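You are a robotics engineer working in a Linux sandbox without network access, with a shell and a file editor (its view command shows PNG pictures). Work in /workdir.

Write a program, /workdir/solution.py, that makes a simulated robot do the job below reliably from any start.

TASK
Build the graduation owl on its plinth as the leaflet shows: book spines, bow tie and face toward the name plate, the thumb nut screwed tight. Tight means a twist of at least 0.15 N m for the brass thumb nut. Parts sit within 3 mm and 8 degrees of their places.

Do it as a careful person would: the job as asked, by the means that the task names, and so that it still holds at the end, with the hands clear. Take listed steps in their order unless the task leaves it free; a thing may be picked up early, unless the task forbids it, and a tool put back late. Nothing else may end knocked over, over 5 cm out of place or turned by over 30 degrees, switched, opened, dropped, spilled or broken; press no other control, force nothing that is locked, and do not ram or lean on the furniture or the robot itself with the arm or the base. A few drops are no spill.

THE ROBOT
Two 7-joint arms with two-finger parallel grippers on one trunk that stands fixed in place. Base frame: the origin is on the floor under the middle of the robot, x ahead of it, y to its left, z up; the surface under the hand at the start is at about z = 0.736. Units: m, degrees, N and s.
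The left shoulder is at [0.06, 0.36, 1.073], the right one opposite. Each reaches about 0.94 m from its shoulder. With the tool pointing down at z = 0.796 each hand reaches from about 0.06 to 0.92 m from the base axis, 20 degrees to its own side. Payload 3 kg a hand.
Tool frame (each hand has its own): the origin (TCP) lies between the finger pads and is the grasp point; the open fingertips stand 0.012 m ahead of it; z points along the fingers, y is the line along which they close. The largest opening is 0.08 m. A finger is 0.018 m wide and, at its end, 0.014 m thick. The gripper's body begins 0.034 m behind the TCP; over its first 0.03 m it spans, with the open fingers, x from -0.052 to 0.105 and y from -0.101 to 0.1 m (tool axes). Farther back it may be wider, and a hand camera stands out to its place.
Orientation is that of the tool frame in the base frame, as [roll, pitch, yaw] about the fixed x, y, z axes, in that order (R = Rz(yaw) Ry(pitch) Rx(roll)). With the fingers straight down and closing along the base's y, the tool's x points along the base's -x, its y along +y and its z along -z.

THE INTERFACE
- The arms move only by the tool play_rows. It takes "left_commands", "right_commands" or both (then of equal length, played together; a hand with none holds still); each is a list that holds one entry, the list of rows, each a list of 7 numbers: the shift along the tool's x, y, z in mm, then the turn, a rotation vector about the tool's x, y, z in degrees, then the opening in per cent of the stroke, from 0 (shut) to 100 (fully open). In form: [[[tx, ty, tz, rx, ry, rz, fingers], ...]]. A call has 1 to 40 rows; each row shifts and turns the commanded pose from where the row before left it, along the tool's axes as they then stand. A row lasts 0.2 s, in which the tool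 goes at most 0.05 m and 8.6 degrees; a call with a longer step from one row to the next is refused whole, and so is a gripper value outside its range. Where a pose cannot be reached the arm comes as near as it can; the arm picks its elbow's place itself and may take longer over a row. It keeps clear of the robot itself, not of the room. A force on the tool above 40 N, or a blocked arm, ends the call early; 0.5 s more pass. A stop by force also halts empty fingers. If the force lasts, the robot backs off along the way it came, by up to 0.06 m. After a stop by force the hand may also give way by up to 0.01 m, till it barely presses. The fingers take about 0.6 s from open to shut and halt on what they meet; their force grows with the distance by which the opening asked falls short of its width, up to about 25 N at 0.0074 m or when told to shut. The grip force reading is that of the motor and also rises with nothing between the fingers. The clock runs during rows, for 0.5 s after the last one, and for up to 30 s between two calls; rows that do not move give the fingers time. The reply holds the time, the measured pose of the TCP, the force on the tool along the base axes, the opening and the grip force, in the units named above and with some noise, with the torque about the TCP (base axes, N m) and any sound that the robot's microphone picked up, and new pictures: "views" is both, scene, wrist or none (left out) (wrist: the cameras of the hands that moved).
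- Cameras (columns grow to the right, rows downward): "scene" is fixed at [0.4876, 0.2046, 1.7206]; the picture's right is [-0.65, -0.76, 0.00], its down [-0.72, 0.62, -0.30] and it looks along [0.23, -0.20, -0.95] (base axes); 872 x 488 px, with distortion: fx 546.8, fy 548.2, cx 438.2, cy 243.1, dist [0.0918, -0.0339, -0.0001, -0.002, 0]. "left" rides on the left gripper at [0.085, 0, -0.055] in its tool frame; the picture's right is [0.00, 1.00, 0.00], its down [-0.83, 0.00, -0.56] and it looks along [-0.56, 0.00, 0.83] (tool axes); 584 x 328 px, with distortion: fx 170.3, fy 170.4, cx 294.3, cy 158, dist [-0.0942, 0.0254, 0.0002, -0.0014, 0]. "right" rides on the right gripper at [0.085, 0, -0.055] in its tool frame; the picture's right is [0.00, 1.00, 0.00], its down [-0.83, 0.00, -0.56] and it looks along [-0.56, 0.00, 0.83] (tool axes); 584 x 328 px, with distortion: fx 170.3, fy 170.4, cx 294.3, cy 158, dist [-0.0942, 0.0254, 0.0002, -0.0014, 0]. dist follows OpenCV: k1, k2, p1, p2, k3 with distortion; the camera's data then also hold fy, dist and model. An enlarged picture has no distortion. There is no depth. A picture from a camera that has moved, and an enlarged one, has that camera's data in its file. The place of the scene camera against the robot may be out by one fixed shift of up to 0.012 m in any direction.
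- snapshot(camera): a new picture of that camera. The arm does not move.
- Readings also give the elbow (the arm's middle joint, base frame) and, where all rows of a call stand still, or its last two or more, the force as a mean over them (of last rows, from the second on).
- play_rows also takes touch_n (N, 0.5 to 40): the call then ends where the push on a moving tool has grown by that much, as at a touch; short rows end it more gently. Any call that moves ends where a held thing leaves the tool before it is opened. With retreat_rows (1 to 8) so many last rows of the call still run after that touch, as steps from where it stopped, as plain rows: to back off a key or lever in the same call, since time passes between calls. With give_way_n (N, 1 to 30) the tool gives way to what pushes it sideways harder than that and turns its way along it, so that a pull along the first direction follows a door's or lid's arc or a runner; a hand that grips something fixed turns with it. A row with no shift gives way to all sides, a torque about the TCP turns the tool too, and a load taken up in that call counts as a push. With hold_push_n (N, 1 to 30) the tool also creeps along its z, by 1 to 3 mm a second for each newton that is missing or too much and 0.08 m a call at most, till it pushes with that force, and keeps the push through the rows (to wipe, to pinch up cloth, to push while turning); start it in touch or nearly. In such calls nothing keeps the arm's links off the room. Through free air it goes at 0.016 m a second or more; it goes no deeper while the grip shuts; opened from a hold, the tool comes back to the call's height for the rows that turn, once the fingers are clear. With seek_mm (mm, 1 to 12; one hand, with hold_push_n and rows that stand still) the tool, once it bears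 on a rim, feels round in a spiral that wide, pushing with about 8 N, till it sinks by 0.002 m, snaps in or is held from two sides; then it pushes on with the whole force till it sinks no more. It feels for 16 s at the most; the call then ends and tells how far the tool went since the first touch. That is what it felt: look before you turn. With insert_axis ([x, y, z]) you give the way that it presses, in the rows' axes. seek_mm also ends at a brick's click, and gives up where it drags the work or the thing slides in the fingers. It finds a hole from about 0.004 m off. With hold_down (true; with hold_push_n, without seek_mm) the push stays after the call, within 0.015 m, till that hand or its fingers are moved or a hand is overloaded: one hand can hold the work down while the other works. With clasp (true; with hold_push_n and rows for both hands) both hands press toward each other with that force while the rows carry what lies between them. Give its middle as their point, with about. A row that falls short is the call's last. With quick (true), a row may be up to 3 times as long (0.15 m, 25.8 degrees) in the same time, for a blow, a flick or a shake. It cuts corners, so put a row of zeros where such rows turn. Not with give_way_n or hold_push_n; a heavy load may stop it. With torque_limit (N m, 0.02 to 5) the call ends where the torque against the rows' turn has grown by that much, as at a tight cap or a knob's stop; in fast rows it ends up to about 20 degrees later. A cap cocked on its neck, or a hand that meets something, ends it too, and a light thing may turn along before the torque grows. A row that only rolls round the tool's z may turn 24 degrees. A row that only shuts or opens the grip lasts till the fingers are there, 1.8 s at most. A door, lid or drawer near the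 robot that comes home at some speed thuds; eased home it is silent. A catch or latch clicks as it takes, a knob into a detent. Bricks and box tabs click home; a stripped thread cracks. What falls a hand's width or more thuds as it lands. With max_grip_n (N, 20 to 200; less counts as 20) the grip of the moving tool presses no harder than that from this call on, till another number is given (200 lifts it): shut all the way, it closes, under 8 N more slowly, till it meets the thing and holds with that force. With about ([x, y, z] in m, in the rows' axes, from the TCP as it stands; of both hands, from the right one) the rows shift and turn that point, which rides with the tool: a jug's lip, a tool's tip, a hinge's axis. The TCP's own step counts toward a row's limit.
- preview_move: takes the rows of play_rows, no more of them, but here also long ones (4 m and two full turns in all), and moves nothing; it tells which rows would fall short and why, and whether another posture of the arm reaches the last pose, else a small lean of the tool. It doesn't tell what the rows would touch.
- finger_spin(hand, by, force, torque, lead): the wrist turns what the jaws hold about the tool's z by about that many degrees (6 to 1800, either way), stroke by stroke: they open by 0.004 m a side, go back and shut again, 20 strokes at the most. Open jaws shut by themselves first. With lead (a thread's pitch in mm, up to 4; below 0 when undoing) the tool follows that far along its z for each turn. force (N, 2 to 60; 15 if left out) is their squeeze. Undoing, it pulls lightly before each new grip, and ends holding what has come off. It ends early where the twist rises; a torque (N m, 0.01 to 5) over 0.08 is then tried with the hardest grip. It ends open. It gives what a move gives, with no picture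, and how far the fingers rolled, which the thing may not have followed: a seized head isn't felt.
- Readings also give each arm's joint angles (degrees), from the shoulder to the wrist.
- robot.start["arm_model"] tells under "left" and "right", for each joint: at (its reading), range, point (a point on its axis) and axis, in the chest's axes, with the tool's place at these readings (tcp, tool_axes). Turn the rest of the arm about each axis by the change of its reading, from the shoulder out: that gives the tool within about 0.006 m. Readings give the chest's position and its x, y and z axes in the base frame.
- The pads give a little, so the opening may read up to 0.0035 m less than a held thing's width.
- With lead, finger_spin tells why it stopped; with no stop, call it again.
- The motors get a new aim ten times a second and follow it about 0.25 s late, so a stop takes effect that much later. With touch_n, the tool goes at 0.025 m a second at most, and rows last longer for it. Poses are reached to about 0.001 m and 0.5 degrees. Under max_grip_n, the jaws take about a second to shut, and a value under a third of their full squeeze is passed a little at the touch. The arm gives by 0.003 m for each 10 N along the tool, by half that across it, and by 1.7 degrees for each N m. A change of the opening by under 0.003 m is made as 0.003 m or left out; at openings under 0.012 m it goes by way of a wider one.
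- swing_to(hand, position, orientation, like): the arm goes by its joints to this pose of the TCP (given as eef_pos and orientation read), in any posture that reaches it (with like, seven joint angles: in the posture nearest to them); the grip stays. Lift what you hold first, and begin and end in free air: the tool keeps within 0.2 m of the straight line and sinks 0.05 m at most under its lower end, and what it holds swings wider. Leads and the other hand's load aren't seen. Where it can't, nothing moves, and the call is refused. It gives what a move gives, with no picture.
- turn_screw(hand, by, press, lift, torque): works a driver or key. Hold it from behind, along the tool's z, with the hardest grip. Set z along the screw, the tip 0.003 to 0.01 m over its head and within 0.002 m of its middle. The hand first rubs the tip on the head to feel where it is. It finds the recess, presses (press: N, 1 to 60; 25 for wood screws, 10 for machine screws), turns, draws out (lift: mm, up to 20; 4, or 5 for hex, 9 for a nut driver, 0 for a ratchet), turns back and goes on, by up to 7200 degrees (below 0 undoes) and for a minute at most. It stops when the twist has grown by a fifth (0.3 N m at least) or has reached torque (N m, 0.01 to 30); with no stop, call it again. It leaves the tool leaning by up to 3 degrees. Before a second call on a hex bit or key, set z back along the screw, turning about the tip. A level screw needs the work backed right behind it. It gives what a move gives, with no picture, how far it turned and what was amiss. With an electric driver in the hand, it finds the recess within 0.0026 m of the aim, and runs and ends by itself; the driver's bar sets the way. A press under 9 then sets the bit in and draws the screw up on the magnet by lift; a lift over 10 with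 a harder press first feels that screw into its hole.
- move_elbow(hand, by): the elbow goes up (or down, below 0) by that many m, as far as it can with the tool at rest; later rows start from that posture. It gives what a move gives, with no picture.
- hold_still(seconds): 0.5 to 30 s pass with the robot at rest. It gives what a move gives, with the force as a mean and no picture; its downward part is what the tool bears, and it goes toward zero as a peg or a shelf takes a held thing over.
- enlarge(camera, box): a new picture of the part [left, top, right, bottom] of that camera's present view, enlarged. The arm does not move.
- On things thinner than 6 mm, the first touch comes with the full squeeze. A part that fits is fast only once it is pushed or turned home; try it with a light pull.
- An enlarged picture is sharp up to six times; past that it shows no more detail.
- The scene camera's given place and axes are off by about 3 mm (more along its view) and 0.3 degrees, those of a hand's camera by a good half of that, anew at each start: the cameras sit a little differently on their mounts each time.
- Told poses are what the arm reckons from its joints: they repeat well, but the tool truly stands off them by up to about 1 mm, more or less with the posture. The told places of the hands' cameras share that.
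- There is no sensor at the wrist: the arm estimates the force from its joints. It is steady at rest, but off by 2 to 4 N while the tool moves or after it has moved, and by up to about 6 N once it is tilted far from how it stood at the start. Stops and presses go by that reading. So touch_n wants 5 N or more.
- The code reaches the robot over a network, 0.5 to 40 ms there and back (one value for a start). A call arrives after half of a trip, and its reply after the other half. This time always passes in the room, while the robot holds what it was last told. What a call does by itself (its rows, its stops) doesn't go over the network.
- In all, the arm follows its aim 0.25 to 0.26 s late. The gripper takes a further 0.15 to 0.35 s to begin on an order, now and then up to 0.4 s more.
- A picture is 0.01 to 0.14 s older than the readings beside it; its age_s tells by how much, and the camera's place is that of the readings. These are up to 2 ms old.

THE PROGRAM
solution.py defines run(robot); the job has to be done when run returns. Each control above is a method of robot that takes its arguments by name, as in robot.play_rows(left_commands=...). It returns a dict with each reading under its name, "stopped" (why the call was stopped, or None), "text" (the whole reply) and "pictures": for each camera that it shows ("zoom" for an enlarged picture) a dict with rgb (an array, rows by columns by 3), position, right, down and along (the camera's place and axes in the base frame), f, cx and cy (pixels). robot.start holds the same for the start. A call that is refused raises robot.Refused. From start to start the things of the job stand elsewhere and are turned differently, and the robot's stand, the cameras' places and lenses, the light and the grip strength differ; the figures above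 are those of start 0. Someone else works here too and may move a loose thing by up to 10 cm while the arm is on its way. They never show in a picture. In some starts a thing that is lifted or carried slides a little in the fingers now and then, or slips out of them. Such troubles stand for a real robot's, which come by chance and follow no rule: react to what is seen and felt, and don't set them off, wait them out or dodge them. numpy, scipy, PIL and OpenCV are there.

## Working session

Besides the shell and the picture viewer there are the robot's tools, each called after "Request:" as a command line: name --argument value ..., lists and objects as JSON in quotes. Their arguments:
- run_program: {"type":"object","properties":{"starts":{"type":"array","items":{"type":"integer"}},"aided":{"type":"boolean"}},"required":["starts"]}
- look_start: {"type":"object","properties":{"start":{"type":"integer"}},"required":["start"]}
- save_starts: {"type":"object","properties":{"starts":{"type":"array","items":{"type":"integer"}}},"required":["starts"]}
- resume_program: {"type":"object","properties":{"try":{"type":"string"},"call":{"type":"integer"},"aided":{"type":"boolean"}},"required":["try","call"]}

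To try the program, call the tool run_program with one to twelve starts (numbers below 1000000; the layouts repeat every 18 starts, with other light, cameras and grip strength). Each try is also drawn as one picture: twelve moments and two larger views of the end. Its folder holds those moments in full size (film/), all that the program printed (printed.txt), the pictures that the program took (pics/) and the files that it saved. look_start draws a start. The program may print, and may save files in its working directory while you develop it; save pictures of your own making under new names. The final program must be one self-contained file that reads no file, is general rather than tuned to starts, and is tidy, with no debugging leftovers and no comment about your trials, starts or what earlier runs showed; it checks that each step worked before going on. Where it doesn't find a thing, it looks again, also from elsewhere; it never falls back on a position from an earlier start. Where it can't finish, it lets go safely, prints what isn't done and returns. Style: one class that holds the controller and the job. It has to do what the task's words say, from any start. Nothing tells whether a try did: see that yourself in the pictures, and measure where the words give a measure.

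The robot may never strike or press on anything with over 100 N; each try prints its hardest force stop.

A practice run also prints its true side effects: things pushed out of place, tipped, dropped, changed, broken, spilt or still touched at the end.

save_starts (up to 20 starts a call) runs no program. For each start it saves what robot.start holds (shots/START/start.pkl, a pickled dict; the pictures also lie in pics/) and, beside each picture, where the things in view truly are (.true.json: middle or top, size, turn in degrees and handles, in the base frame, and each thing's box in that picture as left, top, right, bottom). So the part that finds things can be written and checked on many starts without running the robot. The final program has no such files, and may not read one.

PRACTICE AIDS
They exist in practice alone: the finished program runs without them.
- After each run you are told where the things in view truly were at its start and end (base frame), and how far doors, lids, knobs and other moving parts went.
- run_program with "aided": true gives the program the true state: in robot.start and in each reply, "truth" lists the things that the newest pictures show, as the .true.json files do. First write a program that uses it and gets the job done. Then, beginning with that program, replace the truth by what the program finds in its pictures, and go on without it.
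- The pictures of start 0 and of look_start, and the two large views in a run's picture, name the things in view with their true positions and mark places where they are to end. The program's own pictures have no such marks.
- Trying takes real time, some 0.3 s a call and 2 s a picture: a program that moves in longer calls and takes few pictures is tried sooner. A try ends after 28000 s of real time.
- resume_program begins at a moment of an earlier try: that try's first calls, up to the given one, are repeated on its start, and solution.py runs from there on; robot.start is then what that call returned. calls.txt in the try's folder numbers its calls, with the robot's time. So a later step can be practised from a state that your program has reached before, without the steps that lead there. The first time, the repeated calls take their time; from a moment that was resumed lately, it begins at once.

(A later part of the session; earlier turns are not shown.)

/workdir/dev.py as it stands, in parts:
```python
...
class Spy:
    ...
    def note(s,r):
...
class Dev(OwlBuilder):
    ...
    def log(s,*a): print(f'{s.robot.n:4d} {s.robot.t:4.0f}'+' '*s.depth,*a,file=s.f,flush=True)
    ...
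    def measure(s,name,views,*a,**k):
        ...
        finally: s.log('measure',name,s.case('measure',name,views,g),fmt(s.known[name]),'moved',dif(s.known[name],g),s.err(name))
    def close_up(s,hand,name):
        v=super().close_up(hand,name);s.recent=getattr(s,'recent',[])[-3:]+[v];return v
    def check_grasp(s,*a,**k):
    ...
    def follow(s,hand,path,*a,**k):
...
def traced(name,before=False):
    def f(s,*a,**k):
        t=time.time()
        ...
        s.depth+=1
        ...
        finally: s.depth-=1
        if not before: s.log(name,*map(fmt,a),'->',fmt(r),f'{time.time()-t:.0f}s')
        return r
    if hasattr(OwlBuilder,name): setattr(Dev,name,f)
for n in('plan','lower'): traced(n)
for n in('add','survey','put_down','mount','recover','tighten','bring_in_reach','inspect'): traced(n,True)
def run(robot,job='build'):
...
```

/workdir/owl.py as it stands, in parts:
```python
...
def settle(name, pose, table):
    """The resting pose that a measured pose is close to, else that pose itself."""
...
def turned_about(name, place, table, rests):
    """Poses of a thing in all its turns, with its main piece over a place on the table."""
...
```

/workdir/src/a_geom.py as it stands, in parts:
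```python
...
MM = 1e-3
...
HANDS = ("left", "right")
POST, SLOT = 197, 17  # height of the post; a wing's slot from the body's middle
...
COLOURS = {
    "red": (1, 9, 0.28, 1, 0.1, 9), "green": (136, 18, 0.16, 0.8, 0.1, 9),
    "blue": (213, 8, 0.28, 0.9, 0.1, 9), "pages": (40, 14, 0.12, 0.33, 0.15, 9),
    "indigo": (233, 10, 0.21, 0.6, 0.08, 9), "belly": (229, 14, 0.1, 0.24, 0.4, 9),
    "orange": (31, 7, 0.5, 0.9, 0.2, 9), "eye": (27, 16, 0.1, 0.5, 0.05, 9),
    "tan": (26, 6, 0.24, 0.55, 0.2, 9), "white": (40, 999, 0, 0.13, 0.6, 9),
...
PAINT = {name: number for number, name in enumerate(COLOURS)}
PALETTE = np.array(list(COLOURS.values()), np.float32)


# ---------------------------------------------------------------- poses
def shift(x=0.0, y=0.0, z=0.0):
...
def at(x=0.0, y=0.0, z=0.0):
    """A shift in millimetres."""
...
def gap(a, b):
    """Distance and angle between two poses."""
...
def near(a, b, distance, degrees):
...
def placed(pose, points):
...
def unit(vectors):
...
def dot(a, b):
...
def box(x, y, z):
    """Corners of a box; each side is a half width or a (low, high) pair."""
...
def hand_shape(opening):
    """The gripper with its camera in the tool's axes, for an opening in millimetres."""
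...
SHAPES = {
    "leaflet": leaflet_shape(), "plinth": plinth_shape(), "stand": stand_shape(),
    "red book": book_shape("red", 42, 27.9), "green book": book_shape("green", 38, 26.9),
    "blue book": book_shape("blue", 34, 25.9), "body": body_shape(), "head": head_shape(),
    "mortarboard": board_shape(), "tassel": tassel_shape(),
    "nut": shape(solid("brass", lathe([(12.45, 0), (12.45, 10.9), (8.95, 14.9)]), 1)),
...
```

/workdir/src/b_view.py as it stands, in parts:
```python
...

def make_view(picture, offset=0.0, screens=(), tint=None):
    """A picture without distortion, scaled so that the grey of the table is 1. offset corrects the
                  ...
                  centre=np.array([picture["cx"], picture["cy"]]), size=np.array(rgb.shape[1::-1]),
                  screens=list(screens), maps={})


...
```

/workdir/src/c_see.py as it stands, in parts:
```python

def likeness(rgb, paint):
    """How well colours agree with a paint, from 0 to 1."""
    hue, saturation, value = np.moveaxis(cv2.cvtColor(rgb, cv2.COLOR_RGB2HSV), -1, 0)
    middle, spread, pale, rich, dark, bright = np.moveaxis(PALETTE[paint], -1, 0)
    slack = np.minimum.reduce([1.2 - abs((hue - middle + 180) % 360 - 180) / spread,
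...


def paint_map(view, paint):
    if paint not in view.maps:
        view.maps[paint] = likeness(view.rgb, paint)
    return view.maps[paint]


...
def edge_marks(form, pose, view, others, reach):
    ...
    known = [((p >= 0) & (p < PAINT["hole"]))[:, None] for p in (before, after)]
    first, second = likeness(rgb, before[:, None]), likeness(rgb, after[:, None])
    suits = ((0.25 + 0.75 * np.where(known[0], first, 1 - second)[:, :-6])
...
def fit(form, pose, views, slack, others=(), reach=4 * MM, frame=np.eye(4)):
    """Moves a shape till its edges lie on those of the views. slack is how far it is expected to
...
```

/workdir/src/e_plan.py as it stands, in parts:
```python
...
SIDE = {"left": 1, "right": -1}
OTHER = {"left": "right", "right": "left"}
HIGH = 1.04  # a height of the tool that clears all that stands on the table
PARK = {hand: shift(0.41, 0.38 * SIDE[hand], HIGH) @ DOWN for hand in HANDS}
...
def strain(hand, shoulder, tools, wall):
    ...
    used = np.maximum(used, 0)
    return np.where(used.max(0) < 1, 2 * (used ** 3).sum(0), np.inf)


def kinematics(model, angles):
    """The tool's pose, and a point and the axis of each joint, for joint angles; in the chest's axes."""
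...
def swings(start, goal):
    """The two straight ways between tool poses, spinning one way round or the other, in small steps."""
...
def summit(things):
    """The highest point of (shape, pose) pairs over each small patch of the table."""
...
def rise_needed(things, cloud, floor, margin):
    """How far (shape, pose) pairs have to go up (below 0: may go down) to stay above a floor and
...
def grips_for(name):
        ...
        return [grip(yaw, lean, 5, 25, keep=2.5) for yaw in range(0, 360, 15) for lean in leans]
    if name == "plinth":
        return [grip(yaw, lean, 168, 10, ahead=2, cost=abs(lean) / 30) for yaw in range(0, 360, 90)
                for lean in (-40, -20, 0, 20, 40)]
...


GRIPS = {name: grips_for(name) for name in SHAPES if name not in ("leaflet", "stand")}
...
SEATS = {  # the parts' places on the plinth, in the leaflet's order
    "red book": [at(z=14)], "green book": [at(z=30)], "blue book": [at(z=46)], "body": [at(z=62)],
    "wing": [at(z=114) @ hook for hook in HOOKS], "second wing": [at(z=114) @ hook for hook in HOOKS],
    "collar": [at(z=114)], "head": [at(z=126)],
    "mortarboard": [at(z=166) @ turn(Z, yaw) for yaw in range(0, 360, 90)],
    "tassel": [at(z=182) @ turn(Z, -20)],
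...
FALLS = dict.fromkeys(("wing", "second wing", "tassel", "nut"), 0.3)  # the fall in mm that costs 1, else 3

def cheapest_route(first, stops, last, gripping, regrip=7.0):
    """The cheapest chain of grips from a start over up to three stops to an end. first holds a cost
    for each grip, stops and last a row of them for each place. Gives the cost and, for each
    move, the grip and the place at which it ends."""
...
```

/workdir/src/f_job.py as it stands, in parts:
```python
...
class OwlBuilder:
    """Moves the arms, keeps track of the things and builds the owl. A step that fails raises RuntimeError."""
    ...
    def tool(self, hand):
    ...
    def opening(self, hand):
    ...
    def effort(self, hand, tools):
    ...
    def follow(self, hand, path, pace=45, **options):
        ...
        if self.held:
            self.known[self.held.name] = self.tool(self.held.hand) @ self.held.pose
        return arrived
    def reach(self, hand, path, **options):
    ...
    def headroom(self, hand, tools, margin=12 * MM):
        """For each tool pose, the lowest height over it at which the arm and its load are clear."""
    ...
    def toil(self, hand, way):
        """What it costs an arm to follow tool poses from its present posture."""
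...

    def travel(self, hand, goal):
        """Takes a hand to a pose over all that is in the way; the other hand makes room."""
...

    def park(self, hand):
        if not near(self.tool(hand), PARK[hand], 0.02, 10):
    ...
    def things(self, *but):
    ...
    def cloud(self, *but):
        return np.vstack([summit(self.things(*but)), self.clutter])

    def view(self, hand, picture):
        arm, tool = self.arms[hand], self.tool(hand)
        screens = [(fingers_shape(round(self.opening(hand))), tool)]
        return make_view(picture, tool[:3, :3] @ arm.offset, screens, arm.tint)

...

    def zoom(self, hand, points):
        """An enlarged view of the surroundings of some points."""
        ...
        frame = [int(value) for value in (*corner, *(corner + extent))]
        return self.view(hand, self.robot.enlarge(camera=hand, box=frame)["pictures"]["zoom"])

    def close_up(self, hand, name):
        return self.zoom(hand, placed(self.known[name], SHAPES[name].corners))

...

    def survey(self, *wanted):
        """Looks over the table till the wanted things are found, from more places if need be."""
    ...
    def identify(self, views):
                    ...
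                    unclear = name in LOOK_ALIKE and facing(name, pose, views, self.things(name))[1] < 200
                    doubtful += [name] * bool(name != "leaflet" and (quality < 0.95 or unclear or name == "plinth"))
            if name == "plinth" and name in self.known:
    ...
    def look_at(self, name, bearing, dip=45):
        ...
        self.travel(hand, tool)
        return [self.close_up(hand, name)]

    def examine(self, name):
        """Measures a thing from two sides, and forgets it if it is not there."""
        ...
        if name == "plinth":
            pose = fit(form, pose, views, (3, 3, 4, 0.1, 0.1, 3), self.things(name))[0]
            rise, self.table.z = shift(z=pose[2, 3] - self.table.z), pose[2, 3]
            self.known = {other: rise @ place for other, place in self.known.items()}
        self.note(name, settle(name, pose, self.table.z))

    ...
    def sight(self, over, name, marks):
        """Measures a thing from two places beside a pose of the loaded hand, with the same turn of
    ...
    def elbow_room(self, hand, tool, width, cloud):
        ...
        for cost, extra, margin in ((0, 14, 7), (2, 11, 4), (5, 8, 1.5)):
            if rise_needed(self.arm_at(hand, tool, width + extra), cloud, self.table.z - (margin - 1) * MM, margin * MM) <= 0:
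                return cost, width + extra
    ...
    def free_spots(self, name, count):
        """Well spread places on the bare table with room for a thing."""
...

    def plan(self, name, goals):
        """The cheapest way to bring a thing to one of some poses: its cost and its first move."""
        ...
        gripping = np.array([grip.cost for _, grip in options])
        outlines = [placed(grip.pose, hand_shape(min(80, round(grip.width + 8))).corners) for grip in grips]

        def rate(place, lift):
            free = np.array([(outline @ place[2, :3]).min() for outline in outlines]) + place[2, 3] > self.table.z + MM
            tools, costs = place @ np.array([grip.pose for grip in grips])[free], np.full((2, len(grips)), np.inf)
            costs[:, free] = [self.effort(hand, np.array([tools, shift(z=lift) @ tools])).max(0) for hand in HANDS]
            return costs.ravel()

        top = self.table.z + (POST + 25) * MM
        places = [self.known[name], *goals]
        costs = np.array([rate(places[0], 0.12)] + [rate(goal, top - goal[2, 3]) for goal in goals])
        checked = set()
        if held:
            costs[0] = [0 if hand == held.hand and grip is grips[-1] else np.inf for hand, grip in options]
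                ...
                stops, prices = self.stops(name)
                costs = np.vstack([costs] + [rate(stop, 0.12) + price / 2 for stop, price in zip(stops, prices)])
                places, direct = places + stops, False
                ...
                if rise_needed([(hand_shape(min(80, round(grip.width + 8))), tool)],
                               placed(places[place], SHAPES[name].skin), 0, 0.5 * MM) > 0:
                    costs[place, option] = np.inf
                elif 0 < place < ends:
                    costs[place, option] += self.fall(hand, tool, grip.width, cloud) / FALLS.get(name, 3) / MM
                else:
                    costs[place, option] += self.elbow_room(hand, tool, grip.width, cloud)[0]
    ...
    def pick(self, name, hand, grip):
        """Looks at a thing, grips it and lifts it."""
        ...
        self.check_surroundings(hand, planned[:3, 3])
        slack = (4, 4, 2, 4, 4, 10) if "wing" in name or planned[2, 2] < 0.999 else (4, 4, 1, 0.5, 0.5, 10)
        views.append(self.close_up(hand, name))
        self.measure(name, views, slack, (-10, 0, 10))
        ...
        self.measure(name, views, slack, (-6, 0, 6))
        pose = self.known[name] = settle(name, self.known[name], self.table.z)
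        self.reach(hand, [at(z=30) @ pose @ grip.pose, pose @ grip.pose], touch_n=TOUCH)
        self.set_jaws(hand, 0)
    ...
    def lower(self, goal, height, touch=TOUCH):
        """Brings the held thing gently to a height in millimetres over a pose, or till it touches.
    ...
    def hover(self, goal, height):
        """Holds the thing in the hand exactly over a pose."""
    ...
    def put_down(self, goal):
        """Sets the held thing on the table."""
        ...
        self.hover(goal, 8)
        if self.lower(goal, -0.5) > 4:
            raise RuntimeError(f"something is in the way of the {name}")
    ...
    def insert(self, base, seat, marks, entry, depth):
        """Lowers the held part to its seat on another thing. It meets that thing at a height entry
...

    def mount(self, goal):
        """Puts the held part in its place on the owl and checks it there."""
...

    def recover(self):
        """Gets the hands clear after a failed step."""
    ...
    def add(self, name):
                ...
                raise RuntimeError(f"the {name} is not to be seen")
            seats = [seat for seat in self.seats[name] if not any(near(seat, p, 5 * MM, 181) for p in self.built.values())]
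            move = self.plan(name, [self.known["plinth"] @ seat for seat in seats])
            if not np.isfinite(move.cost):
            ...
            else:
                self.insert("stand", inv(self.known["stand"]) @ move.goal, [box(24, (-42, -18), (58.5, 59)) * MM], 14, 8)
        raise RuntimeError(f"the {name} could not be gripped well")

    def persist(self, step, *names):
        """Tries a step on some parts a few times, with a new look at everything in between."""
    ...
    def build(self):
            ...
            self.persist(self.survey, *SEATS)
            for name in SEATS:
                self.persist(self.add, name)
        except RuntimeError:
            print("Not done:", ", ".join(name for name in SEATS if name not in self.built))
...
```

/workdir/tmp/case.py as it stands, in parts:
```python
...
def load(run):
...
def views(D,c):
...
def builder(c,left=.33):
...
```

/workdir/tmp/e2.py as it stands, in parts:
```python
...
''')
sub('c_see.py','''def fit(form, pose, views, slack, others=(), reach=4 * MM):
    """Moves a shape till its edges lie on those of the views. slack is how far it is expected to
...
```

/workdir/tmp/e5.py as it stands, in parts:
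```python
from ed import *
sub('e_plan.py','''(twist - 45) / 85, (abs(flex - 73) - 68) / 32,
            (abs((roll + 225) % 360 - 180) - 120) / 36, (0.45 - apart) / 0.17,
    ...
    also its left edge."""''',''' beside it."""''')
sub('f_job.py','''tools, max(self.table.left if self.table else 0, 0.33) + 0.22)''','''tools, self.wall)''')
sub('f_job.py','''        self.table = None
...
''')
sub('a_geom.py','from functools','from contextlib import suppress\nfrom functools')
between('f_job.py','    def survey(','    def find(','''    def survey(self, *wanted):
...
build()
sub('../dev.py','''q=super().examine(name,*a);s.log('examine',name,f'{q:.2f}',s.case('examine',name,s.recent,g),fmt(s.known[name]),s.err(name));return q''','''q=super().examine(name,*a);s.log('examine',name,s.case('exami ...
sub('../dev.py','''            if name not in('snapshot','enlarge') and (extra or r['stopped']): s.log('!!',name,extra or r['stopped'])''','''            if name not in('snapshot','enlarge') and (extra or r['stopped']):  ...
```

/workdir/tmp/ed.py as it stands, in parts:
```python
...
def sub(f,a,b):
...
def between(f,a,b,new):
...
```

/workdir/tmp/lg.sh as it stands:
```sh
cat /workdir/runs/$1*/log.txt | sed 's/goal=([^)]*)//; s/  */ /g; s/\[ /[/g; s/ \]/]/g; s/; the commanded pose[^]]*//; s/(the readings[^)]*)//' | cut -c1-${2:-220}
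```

```bash
cd /workdir && sh tmp/lg.sh 013 | head -130
```

```text
 0 0 SURVEY red book green book blue book body wing second wing collar head mortarboard tassel nut
 6 9 calibrate left [-1.2 0.3 -0.1]
 27 23 calibrate right [0.9 1.1 -0.3]
 50 29 identify 7s z0.7460 wall0.55 doubt ['plinth'] missing [] #1 q1.31
 50 29 leaf plin[-1.8 0.4 -0.5 y0 T0] stan[-1.1 -0.7 -1.0 y-0 T0] red [-1.4 -0.6 -1.0 y-0 T0] gree[-1.5 0.0 -1.0 y-0 T0] blue[-1.0 -0.5 -1.0 y0 T0] body[-1.5 0.2 -1.0 y-0 T0] head[-0.9 -1.2 -1.0 y3 T0] mort[-0.3 -0.4 -1.
 55 51 examine plinth #2 q1.47 (642.9,-80.3,745.2 y179.1 t0.0) err[-0.1 1.2 -1.3 y0 T0]
 55 51 ADD red book
 55 51 plan red book .. -> cost=1.32 hand=left grip=grip(z[-0.8 0. -0.6] x[-0.6 0. 0.8] at[31. 0. 17.5]) last=True 0s
 58 60 measure red book #3 q1.80 (638.6,91.7,746.3 y119.7 t0.2) moved [1.9 0.3 1. -0.2 0. -0.1] err[0.6 -0.2 -0.7 y-0 T0]
 60 62 measure red book #4 q1.83 (638.4,91.8,747.0 y119.6 t0.3) moved [-0.1 0.1 0.7 -0.2 0.1 -0.] err[0.5 -0.1 0.0 y-0 T0]
 65 70 grasp False #5 q1.82 moved [1.4 -0.3 -1.1 -0.4 0.4 -0.1] (637.9,91.7,767.0 y118.9 t0.4) err[-0.1 -0.3 1.0 y-0 T0] op56.1
 65 70 plan red book .. -> cost=1.63 hand=left grip=grip(z[-0.8 -0. -0.6] x[-0.6 -0. 0.8] at[30.8 -0.1 15.6]) last=True 0s
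 65 70 MOUNT (642.9,-80.3,759.2 y179.1 t0.0)
 68 84 !! move_elbow ['left hand out of reach, approached as far as the arm can: row 1'] [81.4, 27.2, -51.4, 118.0, -65.6, 9.8, -77.5]
 73 86 measure plinth #6 q1.57 (643.8,-79.9,747.1 y179.3 t0.2) moved [0.9 0.4 1.9 0.1 -0.2 0.2] err[0.5 1.4 0.6 y0 T0]
 74 86 grasp True #7 q1.81 moved [0.1 0.4 -0.2 -0. 0.2 -0.2] (716.6,-123.0,972.1 y179.1 t0.3) err[0.6 0.1 1.1 y0 T1] op56.1
 76 89 grasp True #8 q1.83 moved [0.2 -0.1 0.1 0.2 -0.1 0.1] (644.2,-79.2,953.8 y179.5 t0.4) err[0.2 -0.3 0.8 y1 T1] op56.1
 78 93 lower (643.7,-79.9,761.1 y179.3 t0.2) 156.00 -> 156.38 2s
 79 93 grasp True #9 q1.84 moved [-0.5 -0.2 -0.1 -0.2 0.2 -0.2] (643.3,-79.9,917.2 y179.0 t0.6) err[0.2 0.1 0.2 y0 T0] op56.1
 80 101 lower (643.7,-79.9,761.1 y179.3 t0.2) 1.09 -> 1.31 6s
 83 104 measure red book #10 q1.81 (643.3,-80.2,760.8 y178.8 t0.8) moved [-0.4 -0.4 -0.4 -0.9 0.2 -0.5] err[0.3 -0.1 -0.2 y-0 T0]
 83 104 ADD green book
 83 104 plan green book .. -> cost=8.22 hand=left grip=grip(z[0. 0. -1.] x[-1. 0. -0.] at[31. 0. 14.5]) last=False 1s
 86 112 measure green book #11 q1.73 (621.3,242.0,746.3 y-30.3 t0.1) moved [0.8 0.9 1.1 0. -0.1 -0.] err[-0.7 1.0 -0.7 y-0 T0]
 88 114 measure green book #12 q1.65 (621.3,242.1,746.8 y-30.3 t0.3) moved [0. 0.1 0.5 0.1 -0.1 0.] err[-0.7 1.1 -0.2 y-0 T0]
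 93 121 grasp False #13 q1.60 moved [-0. -0.2 -1.4 -0.7 -0.2 0.1] (622.1,242.3,767.2 y-30.4 t0.8) err[-0.0 1.2 0.1 y-0 T0] op53.3
 93 121 plan green book .. -> cost=22.62 hand=left grip=grip(z[-0. -0. -1.] x[-1. -0. 0.] at[30.6 0.1 12.7]) last=True 0s
 93 121 MOUNT (643.7,-79.9,777.1 y179.3 t0.2)
 94 123 !! play_rows ['stopped in row 6 (left hand): the held thing left the tool] 
 94 123 follow FAILED left (632.0,176.3,825.4 y122.0 t180.0) aim (561.0,-49.6,976.8 y-0.5 t179.1) [29.3, 30.8, -11.5, 115.7, 10.3, 34.5, -47.0] [0.1, -2.7, -0.4]
 94 123 RAISED RuntimeError('the left hand did not get there (stopped in row 6 (left hand): the held thing left the tool]
 94 123 RECOVER
 96 126 SURVEY green book
 114 138 !! move_elbow ['left hand out of reach, approached as far as the arm can: row 1'] [12.8, -35.0, -15.6, 155.8, -10.5, 58.5, 5.5]
 138 148 identify 2s z0.7452 wall0.55 doubt [] missing [] #14 q1.12
 138 148 leaf plin[-1.6 -0.4 0.6 y0 T0] stan[-0.9 -0.9 -1.8 y-0 T0] blue[-0.9 -0.5 -1.7 y0 T0] body[-1.0 0.5 -1.7 y-0 T0] head[-0.6 -1.4 -1.7 y3 T0] mort[-0.3 -0.4 -1.7 y-0 T0] tass[-0.9 -0.7 -1.5 y-1 T0] nut[-0.2 -1.0 -
 138 148 ADD green book
 138 148 plan green book .. -> cost=8.22 hand=left grip=grip(z[0. 0. -1.] x[-1. 0. -0.] at[0. 0. 14.5]) last=False 1s
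 142 159 measure green book #15 q1.66 (627.8,217.0,746.3 y-49.9 t0.1) moved [1.1 1. 1.1 -0.1 -0.1 -0.1] err[-0.2 1.0 -0.7 y0 T0]
 144 162 measure green book #16 q1.66 (627.7,217.1,746.6 y-49.9 t0.1) moved [-0.1 0.1 0.3 0.1 -0. 0.1] err[-0.4 1.1 -0.4 y0 T0]
 149 169 grasp False #17 q1.40 moved [0.2 -0. -1.7 -0.2 -0.1 0.1] (627.3,217.1,766.1 y-50.0 t0.2) err[0.2 1.1 0.1 y0 T0] op53.3
 149 169 plan green book .. -> cost=40.49 hand=left grip=grip(z[0. -0. -1.] x[-1. 0. -0.] at[0.2 -0.1 13.]) last=True 0s
 149 169 MOUNT (641.7,-80.7,777.1 y179.1 t0.2)
 155 178 measure plinth #18 q1.21 (644.7,-80.1,747.1 y178.8 t0.2) moved [3. 0.6 0. -0.1 -0. -0.3] err[1.4 0.4 0.6 y-0 T0]
 156 178 grasp True #19 q1.72 moved [0.4 0.1 0.1 -0. -0. 0.] (611.9,-132.7,963.9 y179.0 t0.2) err[0.9 0.3 -0.1 y0 T0] op53.3
 158 180 grasp True #20 q1.71 moved [-0.2 0.2 -0.1 -0. -0. 0.] (644.4,-80.2,953.7 y179.0 t0.2) err[0.4 0.8 -0.3 y-0 T0] op53.3
 160 184 lower (644.6,-80.1,777.1 y178.8 t0.2) 140.00 -> 139.54 2s
 161 184 grasp False #21 q1.79 moved [-0.8 0. 2.5 0.1 -2.6 0.2] (643.6,-80.3,914.1 y178.7 t2.4) err[1.0 -0.3 0.1 y-0 T2] op53.3
 168 191 measure plinth #22 q1.25 (644.9,-79.9,746.9 y178.5 t0.2) moved [0.2 0.2 -0.2 -0. 0. -0.3] err[1.6 0.6 0.4 y-0 T0]
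 169 191 grasp True #23 q1.78 moved [-0. -0.3 0.2 -0.1 0. -0.1] (614.5,-132.1,964.4 y178.8 t0.2) err[0.5 -0.0 0.4 y-0 T0] op53.3
 171 194 grasp True #24 q1.72 moved [0.1 0.4 -0.3 -0.1 -0. 0.] (645.0,-80.4,954.3 y178.3 t0.2) err[1.0 0.6 0.3 y0 T0] op53.3
 173 198 lower (644.8,-79.9,776.9 y178.5 t0.2) 140.00 -> 140.01 2s
 174 198 grasp True #25 q1.74 moved [0.2 -0.3 0. -0. 0. -0.] (644.9,-79.6,916.9 y178.8 t0.2) err[0.9 0.4 -0.1 y-0 T0] op53.3
 175 199 lower (644.8,-79.9,776.9 y178.5 t0.2) 118.58 -> 118.50 2s
 176 201 !! play_rows ['heard: thud'] 
 178 202 measure green book #26 q1.47 (644.6,-79.8,777.2 y178.5 t0.5) moved [-0.2 0.1 0.2 -0.1 -0.2 -0.1] err[1.6 0.2 0.2 y-1 T0]
 178 202 ADD blue book
 178 202 plan blue book .. -> cost=8.29 hand=left grip=grip(z[-0.6 0. -0.8] x[-0.8 0. 0.6] at[31. 0. 17.8]) last=False 1s
 181 207 measure blue book #27 q1.90 (901.5,217.6,746.7 y-173.9 t0.1) moved [1.3 1.1 1.5 -0.1 0. -0.] err[0.5 0.6 -0.3 y0 T0]
 183 210 measure blue book #28 q1.90 (901.4,217.6,747.4 y-173.9 t0.2) moved [-0.1 -0. 0.7 -0.1 0.1 -0.] err[0.4 0.6 0.4 y0 T0]
 188 217 grasp False #29 q1.83 moved [0.9 -0.2 -1.9 -0.6 0.1 -0.4] (900.9,216.7,766.7 y-174.0 t0.8) err[0.8 0.8 0.7 y0 T0] op51.2
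 188 217 plan blue book .. -> cost=14.68 hand=left grip=grip(z[-0.6 -0. -0.8] x[-0.8 0. 0.6] at[30.3 0.1 16.2]) last=True 0s
 188 217 MOUNT (644.8,-79.9,792.9 y178.5 t0.2)
 194 224 measure plinth #30 q1.27 (644.6,-79.5,747.2 y178.6 t0.3) moved [-0.3 0.4 0.3 0.1 -0.1 0.1] err[1.2 0.8 0.7 y-0 T0]
 195 224 grasp True #31 q1.82 moved [0.2 0.3 0.2 -0.1 -0.1 -0.1] (729.6,-80.0,973.8 y178.5 t0.1) err[0.6 -0.0 0.8 y-1 T1] op51.2
 197 227 grasp True #32 q1.85 moved [-0.1 -0.1 -0.2 0. 0.1 0.1] (644.5,-79.6,954.0 y178.4 t0.2) err[0.5 0.4 1.0 y-1 T1] op51.2
 199 231 lower (644.4,-79.6,793.2 y178.6 t0.3) 124.00 -> 123.74 2s
 200 231 grasp True #33 q1.86 moved [0.3 0.2 0.2 0.1 -0.1 -0.] (644.1,-79.8,916.9 y178.5 t0.1) err[1.1 0.2 0.9 y-1 T1] op51.2
 201 235 lower (644.4,-79.6,793.2 y178.6 t0.3) 40.86 -> 40.97 5s
 204 238 measure blue book #34 q1.95 (644.1,-80.0,793.7 y176.5 t0.4) moved [-0.3 -0.4 0.5 -0.4 0.5 -2.1] err[1.1 0.1 0.7 y-1 T0]
 204 238 ADD body
 204 238 plan body .. -> cost=1.44 hand=left grip=grip(z[-0.9 0.3 -0.4] x[-0.4 0.1 0.9] at[3.4 -1.2 31.7]) last=True 0s
 207 243 measure body #35 q1.29 (748.4,215.0,745.9 y-100.4 t0.1) moved [0.3 0.5 0.6 -0.1 -0. -0.1] err[-0.7 1.0 -1.1 y-0 T0]
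 209 246 measure body #36 q1.19 (748.5,214.9,746.8 y-100.4 t0.2) moved [0.1 -0.1 0.9 -0.1 -0. -0.] err[-0.6 1.0 -0.2 y-0 T0]
 214 253 grasp False #37 q1.28 moved [2. -0.7 -0.6 -0.1 0.2 0.1] (748.9,215.8,766.9 y-100.6 t0.7) err[-0.3 0.5 0.9 y0 T1] op53.6
 214 253 plan body .. -> cost=0.70 hand=left grip=grip(z[-0.9 0.3 -0.4] x[-0.4 0.1 0.9] at[3.5 -1.1 29.9]) last=True 0s
 214 253 MOUNT (644.3,-79.6,809.2 y178.6 t0.3)
 220 261 measure plinth #38 q0.98 (644.2,-79.0,747.5 y178.7 t0.3) moved [-0.5 0.5 0.3 0.1 0.1 0.1] err[0.8 1.2 1.0 y-0 T0]
 221 261 grasp True #39 q0.82 moved [0.3 0.2 -0.1 -0.1 -0. -0.1] (696.2,-50.4,999.1 y178.5 t0.2) err[0.1 0.7 1.1 y-1 T0] op53.6
 223 264 grasp True #40 q0.63 moved [-0. -0.2 0. -0. 0.2 -0.1] (644.0,-79.2,954.5 y178.9 t0.5) err[0.8 0.9 0.5 y-0 T1] op53.6
 225 268 lower (643.9,-79.2,809.5 y178.7 t0.3) 108.00 -> 108.01 2s
 226 268 grasp True #41 q0.64 moved [-0.3 0.2 0.1 -0.1 -0.1 0.1] (643.3,-79.5,917.1 y178.4 t0.4) err[0.3 0.4 0.1 y0 T1] op53.6
 227 274 lower (643.9,-79.2,809.5 y178.7 t0.3) 0.00 -> -0.20 8s
 230 277 measure body #42 q-0.04 (643.9,-79.2,809.5 y178.7 t0.3) moved [0. 0. 0. -0. 0. 0.] err[-0.1 -0.2 0.5 y-0 T0]
 230 277 RAISED RuntimeError('the body is not where it was') ['mount:1466', 'measure:1236']
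 230 277 RECOVER
 231 279 SURVEY body
 232 283 !! play_rows ['left hand out of reach, approached as far as the arm can: row 16 (row 16: joint 5, 6 at its end (1 is at the shoulder); short by 0.009 m and 4.0 degrees)'] 
 232 283 follow FAILED left (586.7,161.9,1000.5 y-114.1 t153.0) aim (550.0,330.0,1040.0 y180.0 t180.0) [38.6, 18.7, -23.4, 103.5, -164.2, -32.9, -107.7] [-2.0, -2.3, 1.4]
 232 283 RAISED RuntimeError('the left hand did not get there (out of reach)') ['survey:1112', 'travel:1027', 'reach:976']
 232 283 RECOVER
 232 283 SURVEY body
 233 284 !! play_rows ['left hand out of reach, approached as far as the arm can: row 3 (row 3: joint 5, 6 at its end (1 is at the shoulder); short by 0.017 m and 7.0 degrees)'] 
 233 284 follow FAILED left (586.3,163.5,1003.4 y-114.5 t152.5) aim (550.0,330.0,1040.0 y180.0 t180.0) [38.2, 18.0, -23.1, 104.1, -163.9, -32.6, -108.7] [-2.9, -1.9, -0.8]
 233 284 RAISED RuntimeError('the left hand did not get there (out of reach)') ['survey:1112', 'travel:1027', 'reach:976']
 234 285 !! play_rows ['left hand out of reach, approached as far as the arm can: row 3 (row 3: joint 5, 6 at its end (1 is at the shoulder); short by 0.018 m and 5.0 degrees)'] 
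 234 285 follow FAILED left (579.1,170.8,1006.0 y-116.0 t152.8) aim (410.0,380.0,1040.0 y180.0 t180.0) [38.5, 16.5, -23.6, 105.8, -164.8, -32.6, -110.3] [-2.3, -2.6, 2.7]
 234 285 END real 249 built 3
```

```bash
cd /workdir/runs/013_start11/ov && python ../../../tmp/mont.py /workdir/tmp/a.jpg 2 1 037.jpg 040.jpg 042.jpg 021.jpg
```

```text
(no output)
```

View /workdir/tmp/a.jpg

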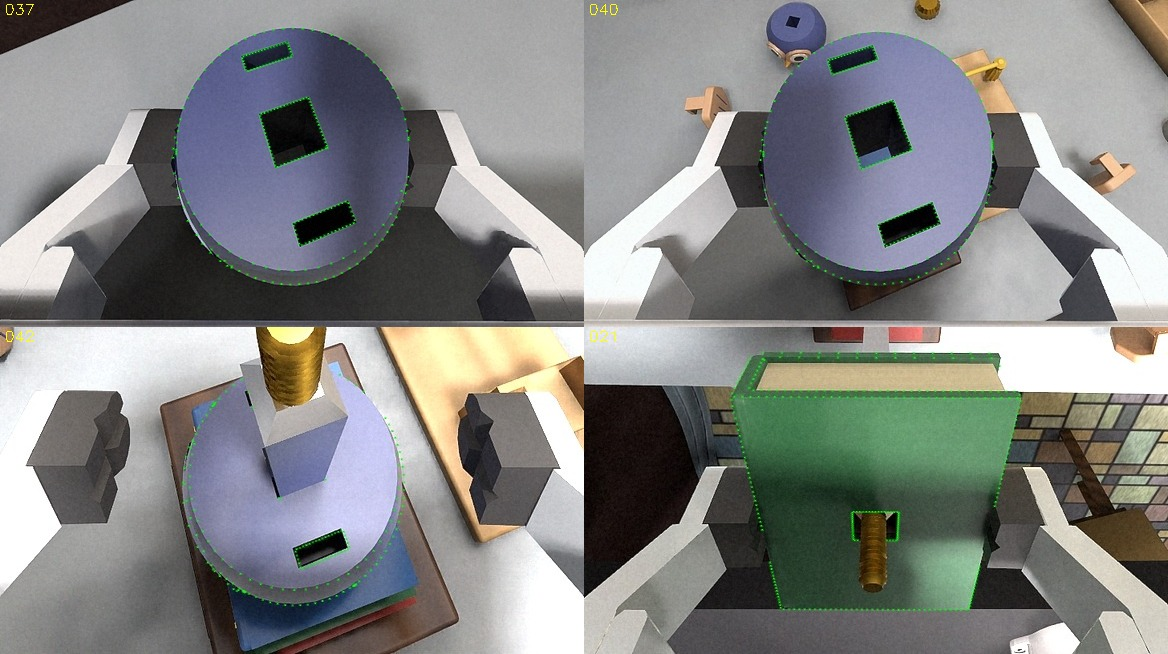

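View /workdir/runs/013_start11/ov/038.jpg

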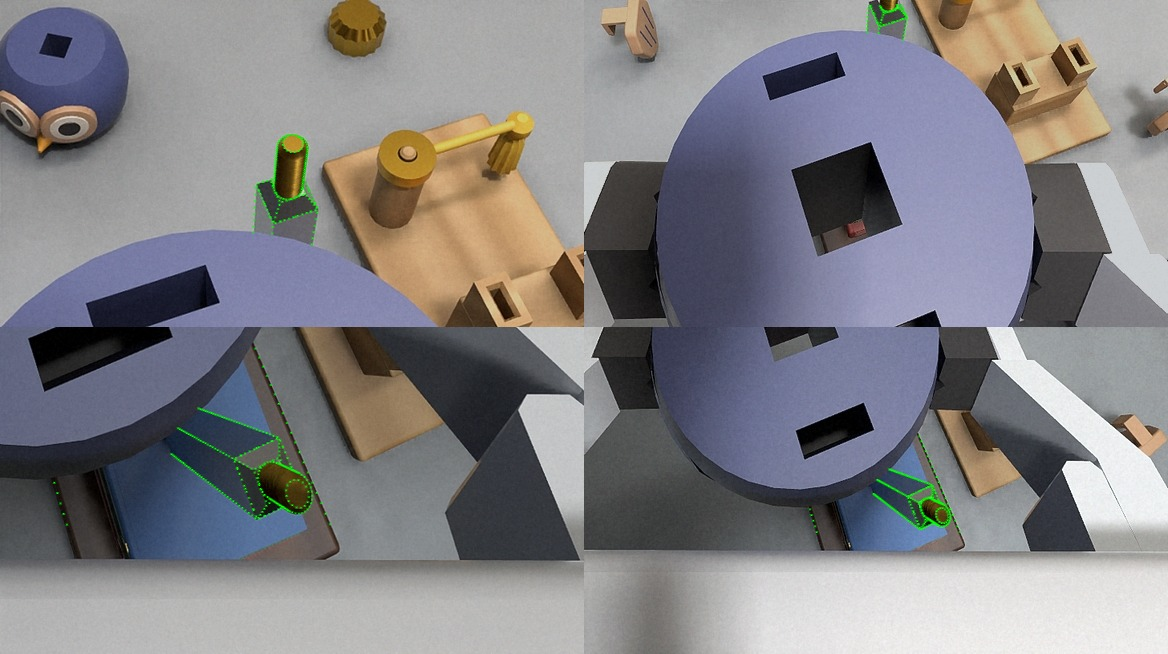

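```bash
cd /workdir/tmp && cat > e6.py <<'EOF'
from ed import *
sub('a_geom.py','''PALETTE = np.array(list(COLOURS.values()), np.float32)
''','''PALETTE = np.array(list(COLOURS.values()), np.float32)
GLARE = PALETTE * np.float32([1, 1.4, 0.5, 1, 0.5, 1.6])  # the same, allowing for sheen and shade close up
''')
sub('b_view.py','screens=list(screens), maps={})','screens=list(screens), palette=palette, maps={})')
sub('b_view.py','screens=(), tint=None):','screens=(), tint=None, palette=PALETTE):')
sub('c_see.py','''def likeness(rgb, paint):
    """How well colours agree with a paint, from 0 to 1."""''','''def likeness(rgb, limits):
    """How well colours agree with a paint's limits, from 0 to 1."""''')
sub('c_see.py','np.moveaxis(PALETTE[paint], -1, 0)','np.moveaxis(limits, -1, 0)')
sub('c_see.py','likeness(view.rgb, paint)','likeness(view.rgb, view.palette[paint])')
sub('c_see.py','likeness(rgb, before[:, None]), likeness(rgb, after[:, None])','(likeness(rgb, view.palette[paint, None]) for paint in (before, after))')
sub('f_job.py','''    def view(self, hand, picture):''','''    def view(self, hand, picture, palette=PALETTE):''')
sub('f_job.py','screens, arm.tint)','screens, arm.tint, palette)')
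sub('f_job.py','def zoom(self, hand, points):','def zoom(self, hand, points, palette=GLARE):')
sub('f_job.py','box=frame)["pictures"]["zoom"])','box=frame)["pictures"]["zoom"], palette)')
sub('f_job.py','''    def close_up(self, hand, name):
        return self.zoom(hand, placed(self.known[name], SHAPES[name].corners))''','''    def close_up(self, hand, name, palette=GLARE):
        return self.zoom(hand, placed(self.known[name], SHAPES[name].corners), palette)''')
sub('f_job.py','''        return [self.close_up(hand, name)]

''','''        return [self.close_up(hand, name, PALETTE)]

''')
sub('../dev.py','''def close_up(s,hand,name):
        v=super().close_up(hand,name)''','''def close_up(s,hand,name,*a):
        v=super().close_up(hand,name,*a)''')
sub('f_job.py','''            self.known[self.held.name] = self.tool(self.held.hand) @ self.held.pose''','''            self.note(self.held.name, self.tool(self.held.hand) @ self.held.pose)''')
sub('f_job.py','''        return np.vstack([summit(self.things(*but)), self.clutter])''','''        """The tops of all that is on the table but for some things; the plinth takes its parts along."""
        return np.vstack([summit(self.things(*but, *(self.built if "plinth" in but else ()))), self.clutter])''')
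sub('e_plan.py','''    return np.where(used.max(0) < 1, 2 * (used ** 3).sum(0), np.inf)''','''    cocked = np.maximum(axis[..., 2] - along[..., 2] + 0.05, 0) * np.maximum(dot(along, axis), 0)
    return np.where(used.max(0) < 1, 2 * (used ** 3).sum(0) + 9 * cocked, np.inf)''')
between('f_job.py','    def travel(','    def park(','''    def best_way(self, hand, goal):
        """The easiest of a few ways from where a hand is to a pose, and its cost."""
        options = []
        for way in swings(self.tool(hand), goal):
            bowed = way.copy()
            bowed[:, :2, 3] += (np.sin(np.linspace(0, np.pi, len(way)))[:, None] ** 2
                                * ((0.62, 0.2 * SIDE[hand]) - way[len(way) // 2, :2, 3]))
            options += [(self.toil(hand, way[::2]), way), (self.toil(hand, bowed[::2]) + 1 + 40 / len(way), bowed)]
            if options[0][0] < 2.5:
                break
        return min(options, key=lambda option: option[0])

    def travel(self, hand, goal):
        """Takes a hand to a pose over all that is in the way; the other hand makes room."""
        if goal is not PARK[hand]:
            self.park(OTHER[hand])
        cost, way = self.best_way(hand, goal)
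        if cost > 10:
            self.unwind(hand)
            cost, way = self.best_way(hand, goal)
        if cost > 30:
            raise RuntimeError(f"the {hand} hand has no free way")
        floor = ndimage.maximum_filter1d(self.headroom(hand, way), 5)
        way[:, 2, 3] = np.minimum(np.maximum.accumulate(floor), np.maximum.accumulate(floor[::-1])[::-1])
        self.reach(hand, [way[0], *way[::2], way[-1], goal], pace=40 if way[:, 1, 3].max() < self.wall - 0.16 else 20)
        self.raise_elbow(hand)

    def unwind(self, hand):
        """Lifts a hand and swings its arm back into the posture that it started in."""
        self.follow(hand, [shift(z=HIGH + 0.03 - self.tool(hand)[2, 3]) @ self.tool(hand)])
        if self.tool(hand)[2, 3] > HIGH - 0.04:
            self.reading = self.robot.swing_to(hand=hand, position=[0.56, 0.22 * SIDE[hand], HIGH + 0.03],
                                               orientation=[180, 0, 180], like=self.arms[hand].model["at"])
            self.arms[hand].aim = self.tool(hand)

    def raise_elbow(self, hand):
        """Brings an elbow that has swung far to a side back up, while the wrist is well bent."""
        angles = np.array(self.reading[hand + "_joint angles"])
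        points = kinematics(self.arms[hand].model, angles)[1]
        line, elbow = points[4] - points[1], points[3] - points[1]
        if unit(np.cross(line, elbow)) @ unit(np.cross(line, Z)) < 0.9 and angles[5] > 35:
            with suppress(self.robot.Refused):
                self.reading = self.robot.move_elbow(hand=hand, by=0.25)
            self.follow(hand, [self.arms[hand].aim])

''')
sub('f_job.py','''            pose = fit(form, pose, views, (3, 3, 4, 0.1, 0.1, 3), self.things(name))[0]
            rise, self.table.z = shift(z=pose[2, 3] - self.table.z), pose[2, 3]
            self.known = {other: rise @ place for other, place in self.known.items()}
''','')
sub('f_job.py','''        if name == "plinth":
        self.note(name, settle''','''        self.note(name, settle''')
sub('f_job.py','''(quality < 0.95 or unclear or name == "plinth")''','''(quality < 0.95 or unclear)''')
sub('f_job.py','''        pose = self.known[name] = settle(name, self.known[name], self.table.z)
''','''        if "book" in name and abs(self.known[name][2, 3] - self.table.z) < 5 * MM:
            self.shift_table(self.known[name][2, 3] - self.table.z)
        pose = self.known[name] = settle(name, self.known[name], self.table.z)
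''')
sub('f_job.py','''else (4, 4, 1, 0.5, 0.5, 10)
        views.append''','''else (4, 4, 2, 0.5, 0.5, 10)
        views.append''')
sub('f_job.py','''    def survey(self''','''    def shift_table(self, rise):
        """Corrects the height of the table and of what rests on it."""
        for name, pose in list(self.known.items()):
            if abs(placed(pose, SHAPES[name].corners)[:, 2].min() - self.table.z) < 0.1 * MM:
                self.note(name, shift(z=rise) @ pose)
        self.table.z += rise

    def survey(self''')
sub('f_job.py','''        outlines = [placed(grip.pose, hand_shape(min(80, round(grip.width + 8))).corners) for grip in grips]

        def rate(place, lift):
            free = np.array([(outline @ place[2, :3]).min() for outline in outlines]) + place[2, 3] > self.table.z + MM
            tools, costs = place @ np.array([grip.pose for grip in grips])[free], np.full((2, len(grips)), np.inf)
            costs[:, free] = [self.effort(hand, np.array([tools, shift(z=lift) @ tools])).max(0) for hand in HANDS]
            return costs.ravel()

        top = self.table.z + (POST + 25) * MM
        places = [self.known[name], *goals]
        costs = np.array([rate(places[0], 0.12)] + [rate(goal, top - goal[2, 3]) for goal in goals])
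        checked = set()
''','''        places, checked = [self.known[name], *goals], set()
        costs = self.rate(grips, places)
''')
sub('f_job.py','''[costs] + [rate(stop, 0.12) + price / 2 for stop, price in zip(stops, prices)])''','''[costs, self.rate(grips, stops) + np.reshape(prices, (-1, 1)) / 2])''')
sub('f_job.py','''    def plan(self''','''    def rate(self, grips, places):
        """For each place of a thing, each hand and each grip: the arm's effort there and on its way up."""
        places, poses = np.reshape(places, (-1, 4, 4)), np.array([grip.pose for grip in grips])
        lowest = np.transpose([(placed(grip.pose, hand_shape(min(80, round(grip.width + 8))).corners)
                                @ places[:, 2, :3].T).min(0) + places[:, 2, 3] for grip in grips])
        place, grip = np.nonzero(lowest > self.table.z)
        tools, costs = places[place] @ poses[grip], np.full((len(places), 2, len(grips)), np.inf)
        lifted = tools.copy()
        lifted[:, 2, 3] = self.table.z + (POST + 40) * MM
        for side, hand in enumerate(HANDS):
            costs[place, side, grip] = np.maximum(self.effort(hand, tools), self.effort(hand, lifted))
        return costs.reshape(len(places), 2 * len(grips))

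    def plan(self''')
sub('f_job.py','self.table.z - (margin - 1) * MM, margin * MM) <= 0','self.table.z - margin * MM, margin * MM) <= 0')
sub('f_job.py','''        if self.lower(goal, -0.5) > 4:''','''        if self.lower(goal, 0) > 4:''')
between('f_job.py','    def mount(','    def recover(','''    def screw_on(self, seat):
        """Sets the held nut on the end of the thread and spins it down till it is tight."""
        hand = self.held.hand
        self.sight(at(z=14) @ self.known["plinth"] @ seat, "plinth", POST_MARKS)
        goal = self.known["plinth"] @ seat
        self.hover(goal, 12)
        self.lower(goal, 6, 5)
        self.held = None
        for _ in range(5):
            self.reading = self.robot.finger_spin(hand=hand, by=1080, force=15, torque=0.22, lead=1)
            self.arms[hand].aim, self.arms[hand].jaws = self.tool(hand), self.opening(hand)
            self.close_up(hand, "tassel")
            if "twist" in self.reading["text"]:
                break
        self.reach(hand, [at(z=45) @ self.tool(hand)], pace=15)
        self.known["nut"] = goal

    def mount(self, goal):
        """Puts the held part in its place on the owl and checks it there."""
        name, hand, seat = self.held.name, self.held.hand, inv(self.known["plinth"]) @ goal
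        if "wing" in name:
            self.insert("body", inv(SEATS["body"][0]) @ seat, SLOT_MARKS, 14, 8)
        elif name == "nut":
            self.screw_on(seat)
        else:
            self.insert("plinth", seat, POST_MARKS, POST - seat[2, 3] / MM, 27)
        self.measure(name, [self.close_up(hand, name)], (1, 1, 3, 2, 2, 5))
        if not self.accept(name):
            raise RuntimeError(f"the {name} does not sit in its place")

    def accept(self, name):
        """Counts a part as mounted if it was last seen in its place."""
        place = inv(self.known["plinth"]) @ self.known[name]
        if any(near(place, seat, 3 * MM, 20 if name == "nut" else 7) for seat in SEATS[name]):
            self.built[name] = place
        return name in self.built

''')
sub('f_job.py','''box(24, (-42, -18), (58.5, 59)) * MM], 14, 8)''','''XX''')
sub('f_job.py','[XX','HOOK_MARKS, 14, 8)')
sub('f_job.py','''STILL = ''','''POST_MARKS = [box(6, 6, (176, POST)) * MM, box(55, 42, (0, 14)) * MM]  # what to zoom in on
SLOT_MARKS = [box(22, 12, (52.5, 53)) * MM]
HOOK_MARKS = [box(24, (-42, -18), (58.5, 59)) * MM]
STILL = ''')
sub('f_job.py','''    def persist(''','''    def bring_in_reach(self, *names):
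        """Turns or moves the plinth by its post if the places of some parts are hard to reach."""
        here, cloud = self.known["plinth"], self.cloud("plinth")
        spots = [here[:2, 3] - (back, 0) for back in (0, 0.02, 0.04)] + self.free_spots("plinth", 4)
        places = [here] + [place for spot in spots for place in turned_about("plinth", spot, self.table.z, [np.eye(4)])
                           if rise_needed([(SHAPES["plinth"], place)], cloud, 0, 8 * MM) <= 0]
        costs = np.array([10 + 30 * gap(place, here)[0] + gap(place, here)[1] / 60
                          + 4 * (rise_needed([(SHAPES["plinth"], place)], cloud, 0, 30 * MM) > 0) for place in places])
        costs[0] = 0
        for name in names:
            seats = [SEATS[name][name == "second wing"]] if name != "mortarboard" else SEATS[name][:1]
            grips = seating_grips(name)
            ends = self.rate(grips, np.array(places) @ seats[0]) + [grip.cost for grip in grips] * 2
            costs += np.minimum((ends + np.minimum(self.rate(grips, self.known[name]), 4)).min(1), 100)
        for best in np.argsort(costs)[:6]:
            if not best:
                return
            for _ in range(6):
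                move = self.plan("plinth", [places[best]])
                if not np.isfinite(move.cost):
                    break
                if not self.held:
                    self.pick("plinth", move.hand, move.grip)
                    continue
                self.put_down(move.goal)
                if move.last:
                    return

    def pair_wings(self, *wings):
        """Settles which wing goes to which side, and first."""
        costs = np.minimum([[self.plan(wing, [self.known["plinth"] @ seat]).cost for seat in SEATS[wing]]
                            for wing in wings], 100)
        sides = (0, 1) if np.trace(costs) <= np.trace(costs[::-1]) else (1, 0)
        order = np.argsort(costs[(0, 1), sides])
        self.known.update(zip(wings, [self.known[wings[k]] for k in order]))
        self.seats.update(zip(wings, [[SEATS["wing"][sides[k]]] for k in order]))

    def persist(''')
sub('f_job.py','''            seats = [SEATS[name][name == "second wing"]] if name != "mortarboard" else SEATS[name][:1]
            grips = seating_grips(name)
            ends = self.rate(grips, np.array(places) @ seats[0]) +''','''            grips = seating_grips(name)
            ends = self.rate(grips, np.array(places) @ OWL[name]) +''')
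sub('f_job.py','''            seats = [seat for seat in self.seats[name] if not any(near(seat, p, 5 * MM, 181) for p in self.built.values())]
            move = self.plan(name, [self.known["plinth"] @ seat for seat in seats])''','''            if not self.held and self.accept(name):
                return
            move = self.plan(name, [self.known["plinth"] @ seat for seat in self.seats[name]])''')
sub('f_job.py','''            for name in SEATS:
                self.persist(self.add, name)
''','''            parts = list(SEATS)
            for stage in (parts[:4], parts[4:]):
                self.persist(self.bring_in_reach, *stage)
                if "wing" in stage:
                    self.persist(self.pair_wings, *stage[:2])
                for name in stage:
                    self.persist(self.add, name)
''')
sub('e_plan.py','''

def cheapest_route''','''OWL = {name: seats[name == "second wing"] for name, seats in SEATS.items()}


@lru_cache(None)
def seating_grips(name):
    """The grips by which a part can be taken all the way to its place on the owl."""
    before = list(OWL)[:list(OWL).index(name)]
    cloud = summit([(SHAPES["plinth"], np.eye(4))] + [(SHAPES[part], OWL[part]) for part in before])
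    return [grip for grip in GRIPS[name] if (name != "nut" or grip.pose[2, 2] < -0.999) and all(
        rise_needed([(hand_shape(min(80, round(grip.width + extra))), OWL[name] @ grip.pose)], cloud, 0, MM)
        < 2 * FALLS.get(name, 3) * MM for extra in (0, 12))]


def cheapest_route''')
sub('f_job.py','''                               placed(places[place], SHAPES[name].skin), 0, 0.5 * MM) > 0:
                    costs[place, option] = np.inf
''','''                               placed(places[place], SHAPES[name].skin), 0, 0.5 * MM) > 0:
                    costs[place, option] = np.inf
                elif 0 < place < ends and name == "nut" and tool[2, 2] > -0.997:
                    costs[place, option] = np.inf
''')
build()
sub('../dev.py',"'bring_in_reach',","'bring_in_reach','unwind',")
sub('../dev.py',"for n in('plan','lower'): traced(n)","for n in('plan','lower'): traced(n)\nowl.OwlBuilder.quiet=0")
sub('../dev.py',"if not before: s.log(name,*map(fmt,a),","if not before: s.log(name,*map(fmt,a[name=='lower':][:1]),")
EOF
python e6.py && cat > t1.py <<'EOF'
from case import *
D=load('013');c=D['by'][2];b=builder(c)
t=time.time()
for n in SEATS: print(n,len(seating_grips(n)),end=';')
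print(time.time()-t);b.bring_in_reach(*list(SEATS)[4:]);print(time.time()-t);b.pair_wings('wing','second wing');print(time.time()-t)
for n in SEATS: t=time.time();print(n,b.plan(n,[b.known['plinth']@s for s in SEATS[n]]).cost,time.time()-t)
EOF
python t1.py
```

```text
red book 4;green book 4;blue book 4;body 90;wing 35;second wing 32;collar 34;head 70;mortarboard 44;tassel 50;nut 24;1.0805189609527588
1.3454549312591553
3.163836717605591
red book 6.18752411489117 0.2515075206756592
green book 9.607501694273251 0.8936755657196045
blue book 9.63349355691248 0.9246137142181396
body 3.0499327516710206 0.4850454330444336
wing 3.200861714375379 0.19073987007141113
second wing 4.193379782088604 0.48809099197387695
collar 0.24684236193974599 0.15501999855041504
head 2.249863981963584 0.20993900299072266
mortarboard 0.18037186984478698 0.03531217575073242
tassel 0.0 0.03793835639953613
nut 0.2483119080536484 0.18135666847229004
```

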